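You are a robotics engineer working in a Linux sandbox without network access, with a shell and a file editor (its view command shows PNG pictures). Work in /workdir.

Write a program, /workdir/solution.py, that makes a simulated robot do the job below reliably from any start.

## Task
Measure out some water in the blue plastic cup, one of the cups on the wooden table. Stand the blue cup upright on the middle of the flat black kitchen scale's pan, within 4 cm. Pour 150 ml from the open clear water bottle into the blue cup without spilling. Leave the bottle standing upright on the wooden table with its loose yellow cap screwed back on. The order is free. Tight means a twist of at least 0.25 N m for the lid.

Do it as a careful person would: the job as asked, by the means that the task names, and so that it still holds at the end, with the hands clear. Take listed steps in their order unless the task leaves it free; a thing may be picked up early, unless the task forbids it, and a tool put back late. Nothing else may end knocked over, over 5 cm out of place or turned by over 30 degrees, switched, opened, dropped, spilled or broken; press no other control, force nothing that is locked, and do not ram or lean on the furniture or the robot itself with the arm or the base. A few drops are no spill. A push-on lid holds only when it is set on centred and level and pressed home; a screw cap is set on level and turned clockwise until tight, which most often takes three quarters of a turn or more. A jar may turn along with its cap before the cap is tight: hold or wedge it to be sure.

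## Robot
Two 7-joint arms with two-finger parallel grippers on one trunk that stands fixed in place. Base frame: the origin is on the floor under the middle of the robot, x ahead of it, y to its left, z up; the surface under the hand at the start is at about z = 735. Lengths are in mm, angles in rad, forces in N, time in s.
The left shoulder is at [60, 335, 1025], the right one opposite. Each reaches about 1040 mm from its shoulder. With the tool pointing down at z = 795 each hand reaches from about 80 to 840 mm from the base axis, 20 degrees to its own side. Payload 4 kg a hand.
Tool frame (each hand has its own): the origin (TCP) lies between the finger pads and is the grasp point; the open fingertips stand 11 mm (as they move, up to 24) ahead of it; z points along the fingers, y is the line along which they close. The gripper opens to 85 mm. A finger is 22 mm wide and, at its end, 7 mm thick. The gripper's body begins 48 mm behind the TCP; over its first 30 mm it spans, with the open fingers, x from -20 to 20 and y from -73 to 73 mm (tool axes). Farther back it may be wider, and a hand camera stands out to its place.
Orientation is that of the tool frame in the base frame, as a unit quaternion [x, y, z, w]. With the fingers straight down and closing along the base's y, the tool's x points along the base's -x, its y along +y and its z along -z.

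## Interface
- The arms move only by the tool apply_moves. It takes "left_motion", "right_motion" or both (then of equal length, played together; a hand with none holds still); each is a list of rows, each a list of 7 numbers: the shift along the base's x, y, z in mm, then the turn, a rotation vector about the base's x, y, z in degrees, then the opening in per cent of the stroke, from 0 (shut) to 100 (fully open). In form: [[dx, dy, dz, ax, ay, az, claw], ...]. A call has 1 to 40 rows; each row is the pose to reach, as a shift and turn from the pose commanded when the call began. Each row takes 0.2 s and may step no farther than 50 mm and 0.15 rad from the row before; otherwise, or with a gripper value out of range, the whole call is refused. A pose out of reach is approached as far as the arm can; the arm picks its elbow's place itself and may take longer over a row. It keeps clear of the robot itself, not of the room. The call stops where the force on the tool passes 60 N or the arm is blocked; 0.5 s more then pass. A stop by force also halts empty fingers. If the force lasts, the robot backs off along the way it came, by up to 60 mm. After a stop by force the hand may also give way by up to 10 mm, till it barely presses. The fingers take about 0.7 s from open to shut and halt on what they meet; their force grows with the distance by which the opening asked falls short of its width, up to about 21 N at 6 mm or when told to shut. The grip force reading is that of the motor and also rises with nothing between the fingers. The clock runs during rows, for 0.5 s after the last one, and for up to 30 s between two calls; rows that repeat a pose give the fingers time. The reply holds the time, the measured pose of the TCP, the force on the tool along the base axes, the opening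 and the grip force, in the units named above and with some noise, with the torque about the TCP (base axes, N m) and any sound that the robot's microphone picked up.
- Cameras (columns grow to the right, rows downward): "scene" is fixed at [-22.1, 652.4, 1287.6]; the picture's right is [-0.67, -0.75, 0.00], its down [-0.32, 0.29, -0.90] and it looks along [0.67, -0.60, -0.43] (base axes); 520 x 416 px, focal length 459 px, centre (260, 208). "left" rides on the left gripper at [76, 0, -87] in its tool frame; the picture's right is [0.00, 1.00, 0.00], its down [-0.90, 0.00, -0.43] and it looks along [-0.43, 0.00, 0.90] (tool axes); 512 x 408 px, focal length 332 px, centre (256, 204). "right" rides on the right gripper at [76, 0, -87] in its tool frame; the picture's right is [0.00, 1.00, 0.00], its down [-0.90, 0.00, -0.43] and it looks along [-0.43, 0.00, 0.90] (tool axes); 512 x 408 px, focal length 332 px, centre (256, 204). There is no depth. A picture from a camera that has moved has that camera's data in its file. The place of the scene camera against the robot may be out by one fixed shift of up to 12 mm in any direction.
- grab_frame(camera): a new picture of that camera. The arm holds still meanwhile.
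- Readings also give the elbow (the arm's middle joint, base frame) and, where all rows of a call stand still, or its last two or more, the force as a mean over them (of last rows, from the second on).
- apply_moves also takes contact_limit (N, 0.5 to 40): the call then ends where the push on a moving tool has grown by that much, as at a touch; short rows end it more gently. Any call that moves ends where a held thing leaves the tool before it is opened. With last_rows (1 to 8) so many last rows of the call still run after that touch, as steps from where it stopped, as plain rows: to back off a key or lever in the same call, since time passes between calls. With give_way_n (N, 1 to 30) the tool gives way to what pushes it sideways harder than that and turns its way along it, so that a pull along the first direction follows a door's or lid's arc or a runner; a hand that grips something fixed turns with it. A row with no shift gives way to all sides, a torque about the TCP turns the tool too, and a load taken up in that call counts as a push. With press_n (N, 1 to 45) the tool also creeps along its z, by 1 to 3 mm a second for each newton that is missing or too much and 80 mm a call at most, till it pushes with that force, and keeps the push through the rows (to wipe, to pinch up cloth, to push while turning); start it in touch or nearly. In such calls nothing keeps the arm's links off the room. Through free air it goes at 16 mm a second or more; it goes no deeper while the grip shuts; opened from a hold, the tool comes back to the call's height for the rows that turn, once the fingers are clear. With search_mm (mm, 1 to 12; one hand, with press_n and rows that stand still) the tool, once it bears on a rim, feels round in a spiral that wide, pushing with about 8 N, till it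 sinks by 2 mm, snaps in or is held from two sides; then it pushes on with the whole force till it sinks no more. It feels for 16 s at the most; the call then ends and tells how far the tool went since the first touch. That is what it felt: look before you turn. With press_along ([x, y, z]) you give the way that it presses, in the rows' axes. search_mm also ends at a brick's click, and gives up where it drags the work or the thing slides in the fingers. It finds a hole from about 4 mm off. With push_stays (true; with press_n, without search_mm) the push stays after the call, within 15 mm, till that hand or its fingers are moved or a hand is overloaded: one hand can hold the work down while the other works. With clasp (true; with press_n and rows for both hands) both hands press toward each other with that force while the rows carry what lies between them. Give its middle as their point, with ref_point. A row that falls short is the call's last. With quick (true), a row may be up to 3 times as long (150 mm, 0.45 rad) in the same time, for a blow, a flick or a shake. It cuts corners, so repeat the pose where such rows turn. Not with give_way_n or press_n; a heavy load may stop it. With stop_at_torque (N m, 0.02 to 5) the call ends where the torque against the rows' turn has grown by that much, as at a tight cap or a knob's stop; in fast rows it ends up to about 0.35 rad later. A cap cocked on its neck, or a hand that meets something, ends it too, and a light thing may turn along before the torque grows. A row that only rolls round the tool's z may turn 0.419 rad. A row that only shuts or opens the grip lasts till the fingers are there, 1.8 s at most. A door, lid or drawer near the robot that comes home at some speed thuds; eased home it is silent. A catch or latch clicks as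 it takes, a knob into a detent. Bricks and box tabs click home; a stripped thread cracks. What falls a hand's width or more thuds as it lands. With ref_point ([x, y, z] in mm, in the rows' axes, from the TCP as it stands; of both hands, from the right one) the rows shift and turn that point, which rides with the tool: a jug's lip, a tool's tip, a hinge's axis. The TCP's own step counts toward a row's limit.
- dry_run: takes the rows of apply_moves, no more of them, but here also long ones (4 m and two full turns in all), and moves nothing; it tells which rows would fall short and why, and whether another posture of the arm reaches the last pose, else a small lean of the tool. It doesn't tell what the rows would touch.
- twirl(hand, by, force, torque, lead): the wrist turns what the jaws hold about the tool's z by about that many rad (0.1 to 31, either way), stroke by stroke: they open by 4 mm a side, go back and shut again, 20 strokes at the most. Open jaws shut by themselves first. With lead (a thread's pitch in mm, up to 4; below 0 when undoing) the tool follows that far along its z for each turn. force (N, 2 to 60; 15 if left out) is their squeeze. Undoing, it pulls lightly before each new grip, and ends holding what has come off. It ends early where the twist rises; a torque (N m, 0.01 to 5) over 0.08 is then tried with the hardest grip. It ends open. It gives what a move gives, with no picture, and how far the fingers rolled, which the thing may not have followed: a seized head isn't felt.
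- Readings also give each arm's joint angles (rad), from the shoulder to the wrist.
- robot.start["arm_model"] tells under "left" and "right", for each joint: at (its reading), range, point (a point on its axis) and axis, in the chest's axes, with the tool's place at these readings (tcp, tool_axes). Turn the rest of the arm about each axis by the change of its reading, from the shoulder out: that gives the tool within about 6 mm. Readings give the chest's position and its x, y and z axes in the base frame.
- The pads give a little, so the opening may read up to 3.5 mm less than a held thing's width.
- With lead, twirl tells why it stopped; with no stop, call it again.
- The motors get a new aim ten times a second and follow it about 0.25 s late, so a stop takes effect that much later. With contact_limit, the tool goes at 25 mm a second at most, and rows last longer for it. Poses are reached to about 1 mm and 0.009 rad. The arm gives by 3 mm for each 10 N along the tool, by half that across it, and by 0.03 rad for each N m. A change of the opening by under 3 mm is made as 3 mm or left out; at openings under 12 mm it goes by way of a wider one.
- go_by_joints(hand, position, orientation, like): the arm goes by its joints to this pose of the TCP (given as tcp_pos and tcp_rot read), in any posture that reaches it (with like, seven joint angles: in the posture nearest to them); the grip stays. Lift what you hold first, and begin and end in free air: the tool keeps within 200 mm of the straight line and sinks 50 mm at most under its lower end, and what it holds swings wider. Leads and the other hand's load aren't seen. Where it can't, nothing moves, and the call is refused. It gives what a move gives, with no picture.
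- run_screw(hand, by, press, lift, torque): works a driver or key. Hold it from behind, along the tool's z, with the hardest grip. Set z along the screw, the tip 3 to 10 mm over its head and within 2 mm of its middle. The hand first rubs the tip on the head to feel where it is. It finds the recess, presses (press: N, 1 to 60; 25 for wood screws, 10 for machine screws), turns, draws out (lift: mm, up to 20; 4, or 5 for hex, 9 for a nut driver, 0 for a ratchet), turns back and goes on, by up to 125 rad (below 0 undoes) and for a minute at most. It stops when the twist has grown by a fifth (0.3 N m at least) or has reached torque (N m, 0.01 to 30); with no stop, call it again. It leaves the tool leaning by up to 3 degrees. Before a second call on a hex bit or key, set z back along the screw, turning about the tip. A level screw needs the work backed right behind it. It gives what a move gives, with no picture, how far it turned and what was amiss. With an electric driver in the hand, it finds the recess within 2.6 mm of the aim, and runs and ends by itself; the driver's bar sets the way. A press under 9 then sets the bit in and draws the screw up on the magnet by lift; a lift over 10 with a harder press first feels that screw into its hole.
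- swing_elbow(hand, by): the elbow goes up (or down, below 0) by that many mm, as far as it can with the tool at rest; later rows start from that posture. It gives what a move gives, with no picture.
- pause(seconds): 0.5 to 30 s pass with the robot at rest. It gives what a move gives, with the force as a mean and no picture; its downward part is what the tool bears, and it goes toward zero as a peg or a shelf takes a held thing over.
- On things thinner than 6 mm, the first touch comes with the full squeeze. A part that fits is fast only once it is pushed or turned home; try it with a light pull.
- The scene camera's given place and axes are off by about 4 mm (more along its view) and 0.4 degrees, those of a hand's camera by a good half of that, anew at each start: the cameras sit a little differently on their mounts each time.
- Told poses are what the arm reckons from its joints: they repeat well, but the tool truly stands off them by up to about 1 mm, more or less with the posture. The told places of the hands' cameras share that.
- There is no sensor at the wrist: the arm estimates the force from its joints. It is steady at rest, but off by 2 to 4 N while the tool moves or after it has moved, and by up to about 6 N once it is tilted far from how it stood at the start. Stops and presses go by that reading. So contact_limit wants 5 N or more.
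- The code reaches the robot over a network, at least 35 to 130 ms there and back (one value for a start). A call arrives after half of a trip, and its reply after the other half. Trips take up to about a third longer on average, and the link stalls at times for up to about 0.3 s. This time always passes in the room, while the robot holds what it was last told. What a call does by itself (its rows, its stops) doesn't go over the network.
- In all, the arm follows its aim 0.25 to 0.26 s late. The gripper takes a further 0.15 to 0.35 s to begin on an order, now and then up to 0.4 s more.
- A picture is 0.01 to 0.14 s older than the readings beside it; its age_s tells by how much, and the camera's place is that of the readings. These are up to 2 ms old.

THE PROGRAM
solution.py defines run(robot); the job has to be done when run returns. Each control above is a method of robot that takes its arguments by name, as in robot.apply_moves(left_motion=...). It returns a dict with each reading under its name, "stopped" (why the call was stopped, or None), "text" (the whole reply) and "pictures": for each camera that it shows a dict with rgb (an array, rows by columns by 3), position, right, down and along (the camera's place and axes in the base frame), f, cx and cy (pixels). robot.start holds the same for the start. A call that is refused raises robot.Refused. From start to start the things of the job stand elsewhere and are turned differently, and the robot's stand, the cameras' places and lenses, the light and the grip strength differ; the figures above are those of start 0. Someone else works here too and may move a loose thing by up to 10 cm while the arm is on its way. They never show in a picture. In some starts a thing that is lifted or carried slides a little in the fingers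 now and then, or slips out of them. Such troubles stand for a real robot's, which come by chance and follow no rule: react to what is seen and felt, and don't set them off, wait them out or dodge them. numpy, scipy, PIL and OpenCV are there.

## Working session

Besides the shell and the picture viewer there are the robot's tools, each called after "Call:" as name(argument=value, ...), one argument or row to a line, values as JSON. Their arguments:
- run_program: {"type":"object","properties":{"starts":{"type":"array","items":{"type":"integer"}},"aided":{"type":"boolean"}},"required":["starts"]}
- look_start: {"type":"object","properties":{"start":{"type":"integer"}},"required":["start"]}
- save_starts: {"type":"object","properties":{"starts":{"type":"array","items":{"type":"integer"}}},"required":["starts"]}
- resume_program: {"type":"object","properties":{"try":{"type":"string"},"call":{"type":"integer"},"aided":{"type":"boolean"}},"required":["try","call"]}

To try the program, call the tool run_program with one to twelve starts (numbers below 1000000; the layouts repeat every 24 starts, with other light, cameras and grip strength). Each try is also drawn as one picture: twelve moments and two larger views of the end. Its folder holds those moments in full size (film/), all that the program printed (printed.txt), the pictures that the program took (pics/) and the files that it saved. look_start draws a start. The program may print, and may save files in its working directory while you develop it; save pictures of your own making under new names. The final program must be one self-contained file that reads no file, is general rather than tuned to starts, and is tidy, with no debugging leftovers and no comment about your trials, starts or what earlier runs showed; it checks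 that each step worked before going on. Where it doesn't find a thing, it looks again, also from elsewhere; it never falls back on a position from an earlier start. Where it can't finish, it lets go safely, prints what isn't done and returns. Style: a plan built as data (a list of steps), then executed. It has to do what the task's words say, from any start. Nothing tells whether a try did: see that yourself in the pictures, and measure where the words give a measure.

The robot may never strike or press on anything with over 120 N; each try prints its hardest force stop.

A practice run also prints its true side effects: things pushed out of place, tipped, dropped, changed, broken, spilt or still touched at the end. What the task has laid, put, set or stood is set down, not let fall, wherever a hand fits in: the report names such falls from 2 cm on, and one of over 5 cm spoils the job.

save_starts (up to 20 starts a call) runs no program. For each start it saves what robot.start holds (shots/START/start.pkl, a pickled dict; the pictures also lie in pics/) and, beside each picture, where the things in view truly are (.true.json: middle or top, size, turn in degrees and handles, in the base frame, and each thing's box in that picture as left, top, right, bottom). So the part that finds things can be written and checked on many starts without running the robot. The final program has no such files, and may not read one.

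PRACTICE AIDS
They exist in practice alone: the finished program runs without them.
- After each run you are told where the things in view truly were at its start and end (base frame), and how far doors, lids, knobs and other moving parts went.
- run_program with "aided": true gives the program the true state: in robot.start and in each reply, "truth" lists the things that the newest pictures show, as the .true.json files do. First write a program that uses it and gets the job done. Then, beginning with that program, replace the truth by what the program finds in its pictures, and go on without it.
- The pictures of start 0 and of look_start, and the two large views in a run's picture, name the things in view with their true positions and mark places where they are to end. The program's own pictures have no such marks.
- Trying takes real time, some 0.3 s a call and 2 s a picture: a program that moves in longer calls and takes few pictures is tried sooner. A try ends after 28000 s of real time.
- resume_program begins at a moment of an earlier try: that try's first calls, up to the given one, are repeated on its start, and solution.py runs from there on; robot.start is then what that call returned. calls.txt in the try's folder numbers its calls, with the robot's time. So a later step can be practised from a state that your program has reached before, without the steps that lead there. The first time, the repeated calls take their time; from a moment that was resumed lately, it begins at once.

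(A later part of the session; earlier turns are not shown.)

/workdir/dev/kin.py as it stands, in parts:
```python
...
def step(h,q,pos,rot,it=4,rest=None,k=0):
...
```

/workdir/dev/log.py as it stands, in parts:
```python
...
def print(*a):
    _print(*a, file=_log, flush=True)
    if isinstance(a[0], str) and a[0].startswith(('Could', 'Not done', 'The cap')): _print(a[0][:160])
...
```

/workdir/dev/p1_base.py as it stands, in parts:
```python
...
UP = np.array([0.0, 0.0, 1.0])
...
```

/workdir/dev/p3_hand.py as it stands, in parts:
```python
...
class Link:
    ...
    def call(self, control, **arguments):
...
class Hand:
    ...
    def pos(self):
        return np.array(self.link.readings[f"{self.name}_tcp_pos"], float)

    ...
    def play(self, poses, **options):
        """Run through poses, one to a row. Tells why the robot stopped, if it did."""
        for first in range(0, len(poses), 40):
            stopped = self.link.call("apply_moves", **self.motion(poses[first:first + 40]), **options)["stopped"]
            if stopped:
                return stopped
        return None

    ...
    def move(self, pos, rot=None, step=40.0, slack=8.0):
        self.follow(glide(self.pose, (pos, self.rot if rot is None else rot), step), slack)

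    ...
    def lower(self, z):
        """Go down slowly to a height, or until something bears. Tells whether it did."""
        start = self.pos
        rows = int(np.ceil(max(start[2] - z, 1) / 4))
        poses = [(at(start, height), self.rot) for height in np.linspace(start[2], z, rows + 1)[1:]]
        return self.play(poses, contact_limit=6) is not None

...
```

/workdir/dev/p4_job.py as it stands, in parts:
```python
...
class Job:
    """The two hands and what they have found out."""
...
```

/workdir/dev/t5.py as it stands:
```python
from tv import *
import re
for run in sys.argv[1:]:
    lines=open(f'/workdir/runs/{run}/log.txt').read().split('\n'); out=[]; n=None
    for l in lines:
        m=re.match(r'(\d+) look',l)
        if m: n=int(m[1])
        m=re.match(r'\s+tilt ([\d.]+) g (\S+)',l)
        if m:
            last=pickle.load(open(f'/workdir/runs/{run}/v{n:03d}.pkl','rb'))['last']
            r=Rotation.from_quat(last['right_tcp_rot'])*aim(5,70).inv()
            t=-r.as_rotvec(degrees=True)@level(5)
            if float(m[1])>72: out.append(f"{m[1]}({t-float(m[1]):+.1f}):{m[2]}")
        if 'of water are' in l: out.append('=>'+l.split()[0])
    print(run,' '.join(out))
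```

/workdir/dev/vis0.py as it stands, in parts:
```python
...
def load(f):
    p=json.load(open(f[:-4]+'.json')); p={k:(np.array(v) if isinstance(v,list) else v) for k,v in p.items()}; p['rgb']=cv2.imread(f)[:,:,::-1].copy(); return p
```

```bash
cd /workdir/dev; cat > summ2.py <<'E'
import sys,glob,re,pickle,numpy as np,os
from scipy.spatial.transform import Rotation
for pat in sys.argv[1:]:
  for d in sorted(glob.glob(f'/workdir/runs/{pat}*')):
    if not os.path.exists(d+'/log.txt'): print(d,'no log'); continue
    L=open(d+'/log.txt').read().split('\n'); step=''; notes=[]; pos={}; pours=[]; gs=[]
    for l in L:
        if l.startswith('=='): step=l[3:]
        if l.startswith(('Could','Not done')) or 'REFUSED' in l: notes.append(l[:130])
        if 'of water are' in l: pours.append(l.split()[0])
        if ' dry ' in l and 'short' in l: notes.append('dry:'+l[l.index('(row'):][:60] if '(row' in l else l[:80])
        m=re.search(r"'fingers rolled': ([\d.-]+)",l)
        if m: notes.append(f"roll {m[1]} z {re.search(r't [\d.]+ \[[^,]+, [^,]+, ([\d.]+)',l)[1]}"+('' if 'torque asked' in l else ' NOTORQUE '+l[-200:]))
        if 'search_mm' in l: notes.append('SEARCH')
        if re.search(r'sound|heard|thud|click|crack',l): notes.append('SOUND '+l[:5]+l[-100:])
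        if re.match(r'\d+ apply',l) and 'stopped' in l and 'contact_limit' not in l: notes.append('STOP '+l[:12]+l[l.index('stopped'):])
        for n,x,y,z,t in re.findall(r'\[(blue |water|lid|kitch) \[([\d.-]+), ([\d.-]+), ([\d.-]+)\] (\S+)\]',l):
            p=np.array([x,y,z],float)
            if n in pos and np.abs(p-pos[n]).max()>4:
                own={'blue ':('stand the cup','weigh the'),'water':('pour','stand the bottle'),'lid':('set the cap','check'),'kitch':()}[n]
                lifted=n=='blue ' and p[2]>800 and step.startswith('pick up the blue')
                if not step.startswith(own or 'zzz') and not lifted: notes.append(f'MOVED {n} {pos[n]}->{p} @{l.split()[0]}')
            pos[n]=p
    # slides
    sl=[]
    for f in sorted(glob.glob(d+'/v*.pkl')):
        p=pickle.load(open(f,'rb')); l=p['last']
        for t in p.get('truth') or []:
            for name,h,lo,hi in (('water bottle','right',50,70),('lid','left',26,35),('blue plastic cup','left',3,16)):
                if t['name']==name and lo<l[h+'_finger_gap']<hi:
                    sl.append((name[0],int(f[-7:-4]),Rotation.from_quat(l[h+'_tcp_rot']).inv().apply(np.array(t['centre'])-l[h+'_tcp_pos'])))
    for k in 'wlb':
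        a=np.array([s[2] for s in sl if s[0]==k])
        if len(a) and np.ptp(a,axis=0).max()>3.5: notes.append(f'SLIDE {k} {np.ptp(a,axis=0).round()}')
        if len(a) and k=='l' and abs(a[0][2]-18.5)>2.5: notes.append(f'cap in hand {a[0].round()}')
    print(d.split('/')[-1],'pour',pours,'; '.join(notes))
E
python3 summ2.py 012; python3 t5.py $(cd ../runs; ls -d 012*); grep -h " dry " ../runs/012*/log.txt | cut -c1-150
```

```text
012_start26 pour ['146'] MOVED blue  [765. 285. 795.]->[799. 322. 795.] @22; SEARCH; STOP 177 apply L stopped in row 3 (left hand): it sank and bears again, or is held from two sides; the comm {'the left tool went since the first touch': [-1.5, 2.4, -6.4]}; roll 4.346 z 964.3
012_start29 pour ['147'] roll 4.52 z 959.7; SLIDE w [7. 1. 4.]; cap in hand [ 1. -0. 15.]
012_start36 pour ['151'] SEARCH; STOP 165 apply L stopped in row 3 (left hand): it sank and bears again, or is held from two sides; the comm {'the left tool went since the first touch': [-2.4, -0.1, -6.4]}; roll 4.52 z 964.5
012_start41 pour ['148'] roll 4.52 z 964.1
012_start44 pour ['154'] roll 4.346 z 963.4
012_start45 pour ['152'] roll 4.346 z 965.1
012_start46 pour ['144', '151'] SEARCH; STOP 174 apply L stopped in row 3 (left hand): it sank and bears again, or is held from two sides; the comm {'the left tool went since the first touch': [0.0, -0.3, -6.2]}; roll 4.346 z 965.1
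012_start47 pour ['150'] SEARCH; STOP 169 apply L stopped in row 3 (left hand): it sank and bears again, or is held from two sides; the comm {'the left tool went since the first touch': [-2.9, -0.1, -6.4]}; roll 4.503 z 964.1
012_start26 73.0(-0.3):13 75.0(-0.2):13 77.0(+0.2):13 79.0(+0.3):13 81.0(-0.2):15 81.9(+0.0):25 82.4(-0.2):39 82.7(+0.3):47 83.3(-0.1):58 83.7(-0.1):67 84.3(+0.0):77 84.8(+0.1):87 85.3(+0.0):99 85.8(-0.5):110 86.1(+0.5):118 86.7(-0.1):132 86.7(+0.0):140 86.8(-0.2):146 86.9(+0.1):151 87.0(-0.0):158 =>146
012_start29 73.0(+0.2):13 75.0(-0.2):13 77.0(-0.1):13 79.0(+0.3):13 81.0(+0.1):13 83.0(-0.3):13 85.0(+0.3):19 85.6(-0.3):40 85.7(-0.0):52 86.0(+0.4):62 86.5(-0.1):74 87.0(-0.1):83 87.4(+0.2):90 88.1(-0.0):101 88.4(-0.1):112 88.9(+0.3):122 89.2(-0.0):134 89.3(-0.4):142 89.5(+0.1):148 89.4(+0.3):155 89.5(-0.2):160 =>147
012_start36 73.0(-0.1):13 75.0(-0.1):13 77.0(-0.1):13 79.0(-0.1):13 81.0(+0.0):13 83.0(+0.2):23 83.7(-0.1):36 84.3(+0.3):49 84.9(-0.4):62 85.4(-0.1):74 85.9(+0.0):87 86.6(+0.3):98 87.2(-0.3):112 87.8(+0.1):121 88.3(+0.1):137 88.3(+0.1):149 88.3(-0.4):157 88.3(+0.2):161 =>151
012_start41 73.0(+0.0):13 75.0(+0.2):13 77.0(-0.2):13 79.0(+0.0):13 81.0(+0.0):25 81.4(+0.0):42 81.5(-0.0):51 81.9(-0.0):58 82.5(+0.2):66 83.0(-0.3):76 83.6(+0.2):84 84.1(+0.1):96 84.4(+0.1):105 84.9(-0.3):115 85.3(+0.4):122 85.7(-0.1):133 85.7(+0.3):142 85.6(-0.2):149 85.6(-0.2):152 85.7(+0.1):156 85.9(+0.0):160 =>148
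012_start44 73.0(-0.3):13 75.0(-0.0):13 77.0(+0.0):13 79.0(+0.0):13 81.0(+0.2):15 81.9(+0.0):28 82.5(-0.3):39 83.1(-0.0):49 83.7(-0.1):62 84.2(+0.2):76 84.7(-0.2):89 85.3(+0.0):98 86.0(-0.1):110 86.6(+0.1):124 86.8(+0.1):137 86.9(+0.0):147 86.9(-0.3):154 87.0(+0.3):159 87.2(+0.1):165 =>154
012_start45 73.0(+0.1):13 75.0(+0.1):13 77.0(-0.3):13 79.0(+0.2):13 81.0(-0.1):24 81.7(-0.0):35 82.1(+0.0):48 82.5(-0.1):59 83.0(-0.1):68 83.4(+0.2):78 84.0(-0.3):88 84.5(+0.2):97 85.1(+0.1):111 85.5(-0.1):122 85.9(-0.1):131 86.1(-0.2):139 86.2(+0.1):147 86.1(+0.2):154 86.2(-0.4):159 86.2(+0.4):162 =>152
012_start46 73.0(+0.0):13 75.0(+0.1):13 77.0(-0.2):13 79.0(+0.1):13 81.0(-0.1):13 83.0(+0.0):13 85.0(+0.2):30 85.2(-0.1):51 85.3(-0.1):63 85.8(+0.3):73 86.2(-0.1):85 86.7(-0.2):94 87.1(+0.1):104 87.7(+0.0):114 88.2(-0.1):124 88.4(+0.3):135 88.5(-0.2):145 88.4(+0.3):151 88.5(-0.3):158 =>144 =>151
012_start47 73.0(-0.3):13 75.0(+0.1):13 77.0(-0.3):13 79.0(+0.2):13 81.0(+0.1):13 83.0(-0.0):17 83.8(-0.1):32 84.2(+0.1):43 84.7(-0.1):56 85.1(+0.2):66 85.6(-0.3):76 86.2(+0.5):87 86.7(-0.0):101 87.1(+0.1):110 87.7(+0.0):121 88.1(-0.4):131 88.3(+0.1):138 88.6(+0.0):148 88.4(+0.2):156 88.4(+0.1):162 =>150
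50 dry every row is in reach
42 dry every row is in reach
42 dry every row is in reach
42 dry every row is in reach
44 dry every row is in reach
44 dry every row is in reach
44 dry every row is in reach
42 dry every row is in reach
```

```bash
cd /workdir/dev; for r in 26 36 46 47 29; do echo "--- $r"; awk '/== stand the bottle/,/== take the hands/' ../runs/012_start$r/log.txt | grep -E "water|lid|neck|contact|search|twirl|gap 3[01]" | sed -e 's/ q \[.*e \[[^]]*\]//' | cut -c1-150 | tail -13; done; grep -n "look.*water" ../runs/012_start29/log.txt | cut -c1-80 | awk 'NR<6 || NR%6==0'
```

```text
--- 26
167 apply L 16  t 181.5 [553.7, 72.6, 1020.6] gap 31.3 F [-0.8, 0.8, -0.5]  
168 apply L 20  t 186.0 [531.2, -71.5, 1019.4] gap 31.3 F [0.8, 1.0, 1.9]  
169 apply L 20  t 190.6 [530.9, -71.7, 1020.1] gap 31.3 F [0.6, 1.9, 1.4]  
170 look left  [lid [529.0, -75.0, 1001.0] 0]
171 apply L 20  t 195.3 [530.5, -71.3, 1019.6] gap 31.3 F [-1.3, 0.5, 0.5]  
172 apply L 20  t 199.9 [531.2, -71.2, 1019.8] gap 31.3 F [-1.3, 1.0, 1.3]  
173 look left  [water [530.0, -75.0, 841.0] 0] [lid [533.0, -70.0, 1001.0] 0]
      neck [530.1 -73.9] camera [-2.  -1.7  0. ] in hand [-0.4  0.4  0. ]
174 apply L 10  t 202.7 [528.4, -73.4, 985.2] gap 31.3 F [-0.4, 1.3, 1.4]  
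175 apply L 1  t 203.5 [528.9, -74.5, 981.7] gap 31.3 F [-0.3, 0.2, 0.9]  
176 apply L 7 {'contact_limit': 6} t 205.1 [529.0, -74.8, 973.6] gap 31.3 F [-0.7, 0.6, 2.2] stopped in row 5 (left hand): the force on the tool chang
177 apply L 3 {'press_n': 8, 'search_mm': 5} t 211.9 [527.7, -72.4, 967.1] gap 31.3 F [0.0, -0.3, 1.6] stopped in row 3 (left hand): it sank and bears
178 twirl L 0 {'by': 12, 'force': 15, 'torque': 0.45, 'lead': 3.0} t 241.1 [529.7, -72.4, 964.3] gap 46.4 F [-0.4, 1.5, -0.7] the twist at the wrist r
--- 36
155 apply L 16  t 174.2 [600.6, 118.7, 1019.7] gap 31.6 F [1.8, -0.2, -1.0]  
156 apply L 6  t 176.3 [566.9, -30.2, 1019.9] gap 31.6 F [1.0, 4.1, 0.9]  
157 apply L 20  t 180.9 [566.7, -28.6, 1020.0] gap 31.6 F [0.6, 1.1, -0.3]  
158 look left  [water [566.0, -28.0, 841.0] 0] [lid [567.0, -28.0, 1001.0] 0]
159 apply L 20  t 185.7 [566.7, -29.7, 1019.7] gap 31.6 F [0.8, 1.6, 1.5]  
160 apply L 20  t 190.4 [566.5, -28.4, 1020.2] gap 31.6 F [0.7, 0.1, 0.8]  
161 look left  [lid [566.0, -29.0, 1001.0] 0]
      neck [566.6 -27. ] camera [ 0.9  1.9 -0. ] in hand [-0.7  0.3  0. ]
162 apply L 10  t 193.2 [568.1, -27.5, 984.7] gap 31.6 F [0.4, 2.2, 2.7]  
163 apply L 1  t 194.1 [568.0, -26.4, 981.4] gap 31.6 F [1.9, 1.3, 0.4]  
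164 apply L 7 {'contact_limit': 6} t 195.7 [568.1, -26.4, 973.9] gap 31.6 F [-1.4, 1.4, 2.0] stopped in row 5 (left hand): the force on the tool chang
165 apply L 3 {'press_n': 8, 'search_mm': 5} t 202.0 [565.6, -26.9, 967.4] gap 31.6 F [-0.1, 0.4, 1.9] stopped in row 3 (left hand): it sank and bears
166 twirl L 0 {'by': 12, 'force': 15, 'torque': 0.45, 'lead': 3.0} t 231.4 [565.9, -26.9, 964.5] gap 47.2 F [-0.3, 0.9, 0.6] the twist at the wrist ro
--- 46
164 apply L 16  t 176.3 [553.1, 19.6, 1019.8] gap 31.6 F [-0.7, 0.6, -1.3]  
165 apply L 23  t 181.5 [487.3, -118.4, 1019.5] gap 31.6 F [0.4, 1.1, -2.1]  
166 apply L 20  t 186.1 [487.5, -118.1, 1021.0] gap 31.6 F [-1.2, 0.3, -0.9]  
167 look left  [lid [486.0, -120.0, 1002.0] 0]
168 apply L 20  t 190.7 [487.5, -118.5, 1019.4] gap 31.6 F [-1.2, 0.9, -1.0]  
169 apply L 20  t 195.3 [488.3, -118.2, 1019.6] gap 31.6 F [-0.5, 0.7, -1.1]  
170 look left  [lid [490.0, -117.0, 1001.0] 0]
      neck [ 485.  -120.9] camera [-1.5 -2.6 -0. ] in hand [ 0.1  0.3 -0. ]
171 apply L 10  t 198.0 [483.2, -121.3, 985.5] gap 31.6 F [-0.2, -0.1, 0.3]  
172 apply L 1  t 198.8 [482.9, -120.4, 981.2] gap 31.6 F [-0.1, 0.1, -0.4]  
173 apply L 7 {'contact_limit': 6} t 200.3 [483.2, -120.7, 973.0] gap 31.6 F [-0.7, 1.0, 0.3] stopped in row 5 (left hand): the force on the tool chan
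174 apply L 3 {'press_n': 8, 'search_mm': 5} t 203.0 [483.5, -121.1, 966.7] gap 31.6 F [-1.0, 0.7, -1.1] stopped in row 3 (left hand): it sank and bea
175 twirl L 0 {'by': 12, 'force': 15, 'torque': 0.45, 'lead': 3.0} t 232.6 [486.3, -122.5, 965.1] gap 47.2 F [-0.9, 1.3, -0.2] the twist at the wrist 
--- 47
159 apply L 16  t 178.9 [502.0, 19.4, 1019.4] gap 31.6 F [-2.0, -1.9, -0.3]  
160 apply L 6  t 180.8 [479.3, -128.0, 1019.9] gap 31.6 F [0.6, -0.8, 0.3]  
161 apply L 20  t 185.3 [479.8, -128.1, 1020.2] gap 31.6 F [-1.9, -0.5, 0.7]  
162 look left  [water [477.0, -127.0, 841.0] 0] [lid [480.0, -127.0, 1001.0] 0]
163 apply L 20  t 190.1 [478.7, -128.6, 1020.2] gap 31.6 F [-1.4, -1.5, 2.2]  
164 apply L 20  t 194.7 [478.8, -128.8, 1020.0] gap 31.2 F [-1.0, 0.7, -0.1]  
165 look left  [lid [477.0, -130.0, 1001.0] 0]
      neck [ 477.5 -126.6] camera [2.5 0.1 0. ] in hand [-0.1 -0.3  0. ]
166 apply L 10  t 197.4 [480.5, -126.5, 984.5] gap 31.2 F [0.0, 0.9, 0.7]  
167 apply L 1  t 198.2 [480.5, -126.9, 981.4] gap 31.2 F [0.3, 1.5, 0.4]  
168 apply L 7 {'contact_limit': 6} t 199.8 [480.4, -127.0, 973.4] gap 31.2 F [1.8, 0.2, 2.0] stopped in row 5 (left hand): the force on the tool chang
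169 apply L 3 {'press_n': 8, 'search_mm': 5} t 206.1 [477.6, -127.0, 967.1] gap 31.2 F [0.3, -0.8, 0.2] stopped in row 3 (left hand): it sank and bear
170 twirl L 0 {'by': 12, 'force': 15, 'torque': 0.45, 'lead': 3.0} t 235.7 [477.4, -126.9, 964.1] gap 47.2 F [-0.7, -0.9, -1.6] the twist at the wrist
--- 29
160 apply L 2  t 160.4 [499.4, 20.6, 760.9] gap 31.1 F [-0.8, -0.8, 1.0]  
161 apply L 16  t 164.2 [499.3, 21.1, 1019.5] gap 31.1 F [0.5, -0.1, -0.6]  
162 apply L 6  t 165.9 [476.2, -128.0, 1019.3] gap 31.1 F [-0.4, -1.2, 1.3]  
163 apply L 20  t 170.5 [475.6, -126.0, 1021.2] gap 31.1 F [0.2, -0.2, 0.7]  
164 look left  [water [476.0, -127.0, 841.0] 0] [lid [475.0, -127.0, 1006.0] 0]
165 apply L 20  t 175.1 [476.3, -126.6, 1019.6] gap 31.1 F [-0.7, 1.2, 0.6]  
166 apply L 20  t 179.7 [476.0, -126.9, 1020.0] gap 31.1 F [0.3, -0.5, 0.9]  
167 look left  [lid [477.0, -126.0, 1005.0] 0]
      neck [ 475.8 -126.5] camera [ 0.1 -0.4  0. ] in hand [-0.4  0.3  0. ]
168 apply L 10  t 182.3 [476.7, -126.1, 985.0] gap 31.1 F [0.0, 0.0, 0.3]  
169 apply L 1  t 183.1 [475.7, -126.6, 981.0] gap 31.1 F [0.3, -0.4, 0.1]  
170 apply L 6 {'contact_limit': 6} t 185.0 [475.5, -126.5, 963.1] gap 31.1 F [-1.1, 0.7, 3.2] stopped in row 6 (left hand): the force on the tool chan
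171 twirl L 0 {'by': 12, 'force': 15, 'torque': 0.45, 'lead': 3.0} t 214.1 [475.5, -126.7, 959.7] gap 46.2 F [1.2, -0.6, 0.2] the twist at the wrist r
7:5 look left  [blue  [817.0, 175.0, 795.0] 0] [kitch [738.0, -70.0, 753.0] None
66:60 look left  [water [744.0, -202.0, 902.0] 0]
67:62 look left  [water [744.0, -201.0, 902.0] 0]
71:66 look left  [water [743.0, -182.0, 892.0] 45]
74:68 look left  [water [744.0, -184.0, 892.0] 47]
77:70 look left  [water [744.0, -187.0, 888.0] 49]
95:82 look left  [water [744.0, -196.0, 883.0] 61]
113:94 look left  [water [746.0, -201.0, 894.0] 73]
131:106 look left  [water [745.0, -201.0, 908.0] 86]
152:120 look left  [water [745.0, -200.0, 914.0] 88]
173:134 look left  [water [745.0, -201.0, 916.0] 89]
196:155 look left  [water [476.0, -127.0, 842.0] 0]
```

```bash
cd /workdir/dev; cat > t6.py <<'E'
import sys,glob,pickle,numpy as np
from scipy.spatial.transform import Rotation
np.set_printoptions(precision=0,suppress=True,linewidth=220)
for r in sys.argv[1:]:
    prev={}; out=[]
    for f in sorted(glob.glob(f'/workdir/runs/{r}/v*.pkl')):
        p=pickle.load(open(f,'rb')); l=p['last']
        for t in p.get('truth') or []:
            for name,h,lo,hi in (('water bottle','right',50,70),('lid','left',26,35),('blue plastic cup','left',3,16)):
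                if t['name']==name and lo<l[h+'_finger_gap']<hi:
                    o=Rotation.from_quat(l[h+'_tcp_rot']).inv().apply(np.array(t['centre'])-l[h+'_tcp_pos'])
                    if name not in prev or np.abs(o-prev[name]).max()>1.8: out.append(f"{name[0]}{f[-7:-4]}{o} t{t['tilt']}"); prev[name]=o
    print(r,' '.join(out))
E
python3 t6.py 012_start29 011_start4 012_start41 012_start44; sed -n 148,163p ../runs/012_start29/log.txt >/dev/null; awk '/== pick up the cap/,/== set the cap/' ../runs/012_start29/log.txt | sed -e 's/ q \[.*e \[[^]]*\]//' | cut -c1-150
```

```text
012_start29 b025[-19. -31.  58.] t1 w060[26.  1. -6.] t0 w147[20. -0. -2.] t0 l164[ 1. -0. 15.] t0
011_start4 b022[-20. -31.  59.] t2 w054[26. -2. -8.] t0 w064[26.  0. -8.] t53 w142[26. -1. -6.] t0 l159[-1. -0. 17.] t1
012_start41 b025[-48. -26.  49.] t4 w060[25.  0. -5.] t0 l162[-2. -0. 19.] t1
012_start44 b027[-19. -30.  57.] t2 w062[25.  0. -7.] t0 l160[ 0.  0. 19.] t0
== pick up the cap
148 go_by L 0  t 149.2 [417.4, 79.1, 1124.6] gap 84.7 F [-1.3, -0.5, 0.8]  
149 apply L 2  t 150.2 [391.8, 96.0, 1125.4] gap 84.7 F [-0.2, -0.5, 0.5]  
150 look left 
151 apply L 10  t 153.0 [500.8, 19.5, 894.7] gap 59.9 F [0.0, -0.3, 0.4]  
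152 apply L 1  t 153.8 [500.4, 19.3, 895.0] gap 59.9 F [-0.2, -1.3, 1.2]  
153 look left  [water [476.0, -127.0, 841.0] 0]
154 apply L 4  t 155.4 [499.3, 20.4, 828.1] gap 59.9 F [0.1, -0.4, 1.1]  
155 look left  [water [476.0, -127.0, 842.0] 0]
156 apply L 3  t 156.9 [499.2, 19.7, 790.1] gap 59.9 F [0.2, -0.1, 1.2]  
157 look left  [water [476.0, -127.0, 841.0] 0]
158 apply L 2  t 158.1 [499.3, 20.6, 760.7] gap 59.9 F [-0.1, 0.2, 1.6]  
159 look left  [water [476.0, -127.0, 842.0] 0]
160 apply L 2  t 160.4 [499.4, 20.6, 760.9] gap 31.1 F [-0.8, -0.8, 1.0]  
161 apply L 16  t 164.2 [499.3, 21.1, 1019.5] gap 31.1 F [0.5, -0.1, -0.6]  
== set the cap on the bottle
```

```bash
cd /workdir/dev; for r in 012_start29 011_start4; do awk '/of water are/,/== pick up the cap/' ../runs/$r/log.txt | sed -e 's/ q \[.*e \[[^]]*\]//' | cut -c1-170 | tail -9; done;  grep -h "R [0-9]* {'contact" ../runs/012*/log.txt | sed -e 's/ q \[.*e \[[^]]*\]//' | cut -c1-120; grep -h "L [0-9]* {'contact" ../runs/012*/log.txt | sed -e 's/ q \[.*e \[[^]]*\]//' | cut -c1-120 | grep "gap [0-9]\."
```

```text
== stand the bottle on the table
141 apply R 26  t 132.9 [740.5, -202.2, 874.6] gap 59.9 F [-2.4, 1.0, -2.7]  
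142 apply L 9  t 135.8 [420.4, -69.1, 1124.3] gap 84.7 F [0.0, 0.4, -0.1]  
143 apply R 20  t 140.3 [474.1, -131.4, 875.1] gap 58.5 F [-2.0, 0.3, -1.0]  
144 apply R 19 {'contact_limit': 6} t 144.2 [474.4, -131.5, 821.5] gap 58.5 F [-3.2, -0.3, 1.4] stopped in row 16 (right hand): the force on the tool changed by as much a
145 apply R 2  t 145.7 [474.4, -131.4, 821.5] gap 74.0 F [-3.0, -0.2, 1.1]  
146 apply R 2  t 147.6 [474.4, -131.5, 822.0] gap 58.5 F [-2.5, -0.9, 1.2]  
147 look left  [water [476.0, -127.0, 842.0] 0]
== pick up the cap
136 apply R 27  t 132.5 [745.5, -152.6, 874.8] gap 59.2 F [-1.0, 0.9, -3.0]  
== stand the bottle on the table
137 apply L 9  t 135.1 [463.9, -25.7, 1125.4] gap 84.8 F [1.3, -2.2, -1.7]  
138 apply R 28  t 141.3 [525.4, -81.1, 875.0] gap 59.2 F [-0.2, 2.3, -6.5]  
139 apply R 18 {'contact_limit': 6} t 145.2 [525.6, -81.5, 815.5] gap 59.2 F [-1.6, 2.7, -3.9] stopped in row 17 (right hand): the force on the tool changed by as much as
140 apply R 2  t 146.6 [525.7, -81.5, 815.5] gap 74.3 F [-1.5, 2.7, -3.9]  
141 apply R 2  t 148.6 [525.4, -81.3, 815.9] gap 58.8 F [-2.0, 2.4, -4.3]  
142 look left  [water [524.0, -78.0, 842.0] 0]
== pick up the cap
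150 apply R 18 {'contact_limit': 6} t 157.9 [529.9, -77.3, 815.6] gap 59.7 F [3.2, 0.8, 1.1] stopped in row 17 (right ha
144 apply R 19 {'contact_limit': 6} t 144.2 [474.4, -131.5, 821.5] gap 58.5 F [-3.2, -0.3, 1.4] stopped in row 16 (right
138 apply R 18 {'contact_limit': 6} t 151.4 [564.1, -31.7, 815.0] gap 60.1 F [0.1, -1.2, 0.0] stopped in row 17 (right h
142 apply R 19 {'contact_limit': 6} t 137.3 [474.7, -131.8, 816.4] gap 59.1 F [1.0, 1.6, 0.5] stopped in row 17 (right h
140 apply R 18 {'contact_limit': 6} t 159.3 [568.8, -16.4, 815.8] gap 60.5 F [-0.8, 2.0, 2.6] stopped in row 17 (right h
144 apply R 18 {'contact_limit': 6} t 151.1 [565.1, -32.1, 816.2] gap 59.9 F [-0.8, -0.4, 1.5] stopped in row 17 (right 
147 apply R 18 {'contact_limit': 6} t 153.1 [484.4, -121.5, 815.1] gap 60.1 F [0.2, -2.4, -1.2] stopped in row 17 (right
142 apply R 18 {'contact_limit': 6} t 157.4 [474.4, -132.1, 816.8] gap 59.2 F [3.3, -0.9, 2.3] stopped in row 17 (right 
36 apply L 5 {'contact_limit': 6} t 61.4 [767.4, -57.2, 867.5] gap 8.1 F [1.6, 0.4, 4.0]  
28 apply L 5 {'contact_limit': 6} t 51.5 [713.8, -109.3, 867.6] gap 7.8 F [-0.3, 0.0, 5.8]  
28 apply L 5 {'contact_limit': 6} t 52.4 [821.6, -15.8, 877.0] gap 9.8 F [1.6, 1.4, 5.0] stopped in row 5 (left hand): t
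28 apply L 5 {'contact_limit': 6} t 48.3 [714.0, -110.5, 876.5] gap 9.6 F [-1.6, -1.9, 5.8]  
30 apply L 5 {'contact_limit': 6} t 58.0 [717.9, -10.7, 867.3] gap 8.1 F [0.1, -0.3, 4.1]  
30 apply L 5 {'contact_limit': 6} t 54.9 [768.2, -17.6, 867.4] gap 7.8 F [-1.6, -1.8, 3.7]  
30 apply L 5 {'contact_limit': 6} t 57.5 [760.3, -102.8, 867.7] gap 8.5 F [-0.1, -1.0, 4.4]  
28 apply L 5 {'contact_limit': 6} t 56.8 [715.1, -110.6, 866.1] gap 8.4 F [0.1, 0.6, 1.5]  
```

```bash
cd /workdir/dev; awk '/== set the cap/,/== take the hands/' ../runs/012_start41/log.txt | sed -e 's/ q \[.*e \[[^]]*\]//' | cut -c1-150; sed -n '150,175p' ../runs/012_start41/calls.txt | cut -c1-120
cat > x1.py <<'E'

def show(o):
    print({k:v for k,v in o.items() if k in ('t','stopped','left_tcp_pos','left_finger_gap','left_force','left_moment') or not k.startswith(('left','right','chest','text','pictures','truth','head'))})
def lid(job):
    o=job.link.call('grab_frame',camera='left'); print('   ',[(t['name'],t['centre'],t.get('yaw'),t.get('tilt')) for t in o['truth'] if t['name'] in('lid','water bottle')])
def run(robot):
    job=Job(robot); left=job.left; left.opening=0; job.right.opening=0
    left.play([left.pose]*3,press_n=8,search_mm=5); show(job.link.readings)
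    show(job.link.call('twirl',hand='left',by=2,force=15,torque=0.45,lead=3.0)); lid(job)
    show(job.link.call('twirl',hand='left',by=8,force=15,torque=0.45,lead=3.0)); lid(job)
    show(job.link.call('twirl',hand='left',by=8,force=15,torque=0.45,lead=3.0)); lid(job)
    show(job.link.call('twirl',hand='left',by=-8,force=15,lead=-3.0)); lid(job)
    left.move(left.pos+20*UP); show(job.link.readings); lid(job)
    left.lower(955); show(job.link.readings)
    show(job.link.call('twirl',hand='left',by=8,force=15,torque=1.5,lead=3.0)); lid(job)
E
cat p1_base.py p2_font.py p2_see.py p3_hand.py p4_job.py x1.py > ../solution.py
```

```text
== set the cap on the bottle
160 apply L 6  t 158.7 [478.3, -129.1, 1020.2] gap 31.4 F [0.4, 1.0, 1.0]  
161 apply L 20  t 163.2 [478.2, -128.4, 1019.9] gap 31.4 F [0.4, -0.2, 1.0]  
162 look left  [lid [480.0, -127.0, 1001.0] 1]
163 apply L 20  t 167.8 [477.9, -128.5, 1019.8] gap 31.4 F [-0.7, -1.0, 0.9]  
164 apply L 20  t 172.4 [478.7, -128.2, 1019.6] gap 31.4 F [0.3, 0.0, 0.1]  
165 look left  [water [476.0, -128.0, 842.0] 0] [lid [477.0, -130.0, 1001.0] 0]
      neck [ 476.3 -127.3] camera [ 3.1 -1.3 -0. ] in hand [-0.5  0.1 -0. ]
166 apply L 10  t 175.0 [479.9, -127.2, 985.6] gap 31.4 F [0.0, 0.3, 1.4]  
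167 apply L 1  t 175.7 [479.7, -127.5, 981.8] gap 31.4 F [-0.5, -0.2, 0.3]  
168 apply L 7 {'contact_limit': 6} t 177.6 [479.3, -127.9, 966.6] gap 31.4 F [-1.0, -0.1, 2.0] stopped in row 7 (left hand): the force on the tool cha
== screw the cap tight
169 twirl L 0 {'by': 12, 'force': 15, 'torque': 0.45, 'lead': 3.0} t 207.0 [476.5, -127.4, 964.1] gap 47.2 F [0.2, 0.4, -0.3] the twist at the wrist r
== take the hands away
150 146.9 s apply_moves
151 146.9 s grab_frame
152 148.7 s apply_moves
153 148.8 s grab_frame
154 150.1 s apply_moves
155 150.2 s grab_frame
156 151.2 s apply_moves
157 151.3 s grab_frame
158 153.0 s apply_moves
159 156.8 s apply_moves
160 158.7 s apply_moves
161 163.2 s apply_moves
162 163.2 s grab_frame
163 167.8 s apply_moves
164 172.4 s apply_moves
165 172.4 s grab_frame
166 175.0 s apply_moves
167 175.7 s apply_moves
168 177.6 s apply_moves
169 207.0 s twirl
170 208.4 s apply_moves
171 209.9 s apply_moves
172 213.5 s apply_moves
173 216.2 s apply_moves
174 218.6 s apply_moves
175 218.7 s grab_frame
```

Call:
resume_program(
  try="012_start41",
  call=168,
  aided=true,
)

```text
start 41: the program ran to its end; ended at 299 s after 14 calls; force stops 0; side effects: water is still touched; picture: runs/013_start41/film.png
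truly, at the start (base frame, mm): blue plastic cup middle [944.0, 153.0, 795.0], turned -89.0 degrees; kitchen scale pan top [738.0, -70.0, 753.0], turned -90.0 degrees; water bottle middle [378.0, -78.0, 841.0], turned -73.0 degrees; wooden table extension top [664.0, -210.0, 735.0], turned -90.0 degrees; round file middle [384.0, -264.0, 747.0], turned -78.0 degrees; cup marked SPARE middle [610.0, 100.0, 795.0], turned -90.0 degrees; angle bracket middle [400.0, 60.0, 750.0], turned -65.0 degrees; sponge middle [620.0, -230.0, 751.0]; lid middle [500.0, 20.0, 741.0], turned -90.0 degrees; kitchen scale tare button middle [634.0, -125.0, 754.0], slid to -0.0 (shut 0.0, open 2.0); cup marked SCREWS middle [440.0, -480.0, 795.0], turned -90.0 degrees
truly, at the end (base frame, mm): blue plastic cup middle [738.0, -83.0, 813.0], turned -130.0 degrees; kitchen scale pan top [738.0, -70.0, 753.0], turned -90.0 degrees; water bottle middle [476.0, -128.0, 842.0], turned -96.0 degrees; wooden table extension top [664.0, -210.0, 735.0], turned -90.0 degrees; lid middle [475.0, -129.0, 945.0], turned 89.0 degrees; round file middle [384.0, -264.0, 747.0], turned -78.0 degrees; kitchen scale tare button middle [634.0, -125.0, 754.0], slid to -0.0 (shut 0.0, open 2.0); sponge middle [620.0, -230.0, 751.0]; angle bracket middle [400.0, 60.0, 750.0], turned -65.0 degrees; kitchen scale middle [720.0, -70.0, 744.0], turned -90.0 degrees; cup marked SPARE middle [610.0, 100.0, 795.0], turned -90.0 degrees; circuit board middle [610.0, -400.0, 741.0], turned -90.0 degrees; brass wool tip cleaner middle [790.0, -265.0, 750.0], turned -90.0 degrees; cup marked SCREWS middle [440.0, -480.0, 795.0], turned -90.0 degrees; iron rest middle [770.0, -360.0, 763.0], turned -90.0 degrees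; soldering iron middle [753.0, -360.0, 784.0], turned -90.0 degrees
truly, parts that move: kitchen scale tare button slides from 0 (shut) to 2 (open) mm: -0 at the start, -0 to -0 on the way, -0 at the end; station power switch turns from -10 (shut) to 10 (open) degrees: -10 at the start, -10 to -10 on the way, -10 at the end; temperature dial turns from 0 (shut) to 270 (open) degrees: 0 at the start, 0 to 0 on the way, 0 at the end
since the first touch': [-1.3, -4.3, 0.2]}
{'stopped': None, 't': 202.3, 'left_tcp_pos': [471.4, -134.4, 960.5], 'left_force': [-0.4, -0.7, 0.0], 'left_moment': [0.1, 0.05, -0.06], 'left_finger_gap': 47.5, 'fingers rolled': 2.007, 'strokes': 2}
    [('water bottle', [476.0, -129.0, 842.0], -95.0, 1), ('lid', [476.0, -131.0, 947.0], 173.0, 1)]
{'stopped': 'the twist at the wrist rose to the torque asked for', 't': 229.9, 'left_tcp_pos': [476.1, -129.8, 959.4], 'left_force': [-0.6, -0.6, -0.2], 'left_moment': [-0.1, 0.07, -0.16], 'left_finger_gap': 47.2, 'fingers rolled': 2.583, 'strokes': 4}
    [('water bottle', [476.0, -128.0, 842.0], -96.0, 1), ('lid', [476.0, -129.0, 945.0], 17.0, 1)]
{'stopped': 'the twist at the wrist rose to the torque asked for', 't': 242.1, 'left_tcp_pos': [476.7, -129.4, 959.6], 'left_force': [0.2, -0.6, 0.2], 'left_moment': [0.16, 0.27, -0.09], 'left_finger_gap': 46.5, 'fingers rolled': 0.035, 'strokes': 2}
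    [('water bottle', [476.0, -128.0, 842.0], -96.0, 1), ('lid', [476.0, -129.0, 945.0], 17.0, 1)]
{'stopped': 'it has come off its thread and is still held', 't': 276.0, 'left_tcp_pos': [473.8, -127.6, 968.7], 'left_force': [0.0, 0.6, -0.9], 'left_moment': [-0.28, 0.27, 0.04], 'left_finger_gap': 31.4, 'fingers rolled': -5.952, 'strokes': 4}
    [('water bottle', [476.0, -128.0, 842.0], -96.0, 0), ('lid', [474.0, -129.0, 955.0], -1.0, 1)]
{'stopped': None, 't': 277.0, 'left_tcp_pos': [474.4, -127.1, 988.4], 'left_force': [-0.2, -0.9, -0.2], 'left_moment': [0.15, 0.13, -0.01], 'left_finger_gap': 31.4}
    [('water bottle', [476.0, -128.0, 842.0], -96.0, 0), ('lid', [475.0, -129.0, 975.0], -1.0, 1)]
{'stopped': "stopped in row 9 (left hand): the force on the tool changed by as much as was asked; the commanded pose now lies on the row's line, as far along as the tool got", 't': 279.5, 'left_tcp_pos': [474.3, -127.2, 962.0], 'left_force': [-0.2, -0.1, 1.8], 'left_moment': [0.11, 0.03, 0.02], 'left_finger_gap': 31.4, 'stopped in row 9 (left hand)': "the force on the tool changed by as much as was asked; the commanded pose now lies on the row's line, as far along as the tool got"}
{'stopped': 'it turns too hard, or the strokes slip, at about 0.76 N m', 't': 299.1, 'left_tcp_pos': [476.1, -128.7, 958.5], 'left_force': [-1.9, -0.3, 0.2], 'left_moment': [-0.21, -0.19, 0.03], 'left_finger_gap': 47.2, 'fingers rolled': 4.695, 'strokes': 3}
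    [('water bottle', [476.0, -128.0, 842.0], -96.0, 1), ('lid', [475.0, -129.0, 945.0], 89.0, 1)]
```

```bash
cd /workdir/dev; cat > t7.py <<'E'
import sys,glob,pickle,numpy as np,re,os
from scipy.spatial.transform import Rotation
np.set_printoptions(precision=1,suppress=True,linewidth=220)
rows=[]
for pat in sys.argv[1:]:
  for d in sorted(glob.glob(f'/workdir/runs/{pat}*')):
    if not os.path.exists(d+'/log.txt'): continue
    s=open(d+'/log.txt').read(); m=re.search(r'neck \[(.*?)\] camera \[(.*?)\] in hand \[(.*?)\]',s)
    if not m: continue
    neck,cam,inh=[np.array(x.split(),float) for x in m.groups()]; O=[];W=[];B=[]
    for f in sorted(glob.glob(d+'/v*.pkl'))[-16:]:
        p=pickle.load(open(f,'rb')); l=p['last']; T={t['name']:t for t in p.get('truth') or []}
        if 'lid' in T and 26<l['left_finger_gap']<35:
            w=np.array(T['lid']['centre'])-l['left_tcp_pos']; W.append(w); O.append(Rotation.from_quat(l['left_tcp_rot']).inv().apply(w)); B.append(T['water bottle']['centre'][:2])
    if len(O)<2: continue
    o=np.mean(O,0); print(d[-10:],'true',o,'inh',inh[0],'cam',cam[0],'armerr',np.mean(W,0)[:2],'neckerr',neck-np.mean(B,0),'S' if 'search_mm' in s else ''); rows.append((o[0],inh[0],cam[0]))
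r=np.array(rows); k=np.linalg.lstsq(np.c_[r[:,1:],np.ones(len(r))],r[:,0],rcond=None)[0]; print(k.round(2).tolist(),np.std(r[:,0]),np.std(r[:,0]-r[:,1]+r[:,2]),np.std(r[:,0]-np.c_[r[:,1:],np.ones(len(r))]@k))
E
python3 t7.py 011 012
```

```text
011_start0 true [-1.7 -0.1 18.9] inh 2.0 cam 1.7 armerr [0.5 0.2] neckerr [0.1 0.4] 
11_start19 true [-1.3  0.2 18.6] inh 0.2 cam 1.4 armerr [ 0.2 -0.1] neckerr [-0.7  0.6] 
11_start23 true [-1.5  0.  18.7] inh 1.1 cam 2.7 armerr [ 0.3 -0.1] neckerr [0.1 0.5] 
011_start4 true [-0.6  0.2 16.1] inh -0.3 cam 0.2 armerr [0.9 0.3] neckerr [-1.3 -0.8] 
011_start7 true [ 0.9 -0.3 18.7] inh -0.6 cam 0.4 armerr [-0.3 -0.3] neckerr [-0.5  0.4] 
011_start9 true [ 0.   0.  18.4] inh -0.9 cam -1.6 armerr [-0.2 -0.3] neckerr [1.  0.2] 
12_start26 true [ 2.9 -0.1 18.9] inh -0.4 cam -2.0 armerr [-0.1 -1. ] neckerr [0.1 1.1] S
12_start29 true [ 1.2 -0.1 15.1] inh -0.4 cam 0.1 armerr [ 0.2 -0. ] neckerr [-0.2  0.5] 
12_start36 true [-0.7  0.  19.1] inh -0.7 cam 0.9 armerr [-0.1  0. ] neckerr [0.6 1. ] S
12_start41 true [-2.4 -0.  18.7] inh -0.5 cam 3.1 armerr [ 0.1 -0.2] neckerr [0.3 0.7] 
12_start44 true [-0.  -0.1 18.7] inh -0.2 cam 0.1 armerr [-0.4  0.2] neckerr [0.5 0.1] 
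12_start45 true [-1.2  0.2 19.6] inh 0.5 cam 1.1 armerr [-0.8 -1. ] neckerr [0.1 0.5] 
12_start46 true [ 2.1 -0.  18.8] inh 0.1 cam -1.5 armerr [ 0.1 -0.4] neckerr [0.  0.1] S
12_start47 true [-1.5  0.1 19.1] inh -0.1 cam 2.5 armerr [-0.8 -0. ] neckerr [0.5 0.4] S
[-0.05, -0.84, 0.28] 1.5118044856656927 1.0407943008408833 0.7486429678205528
```

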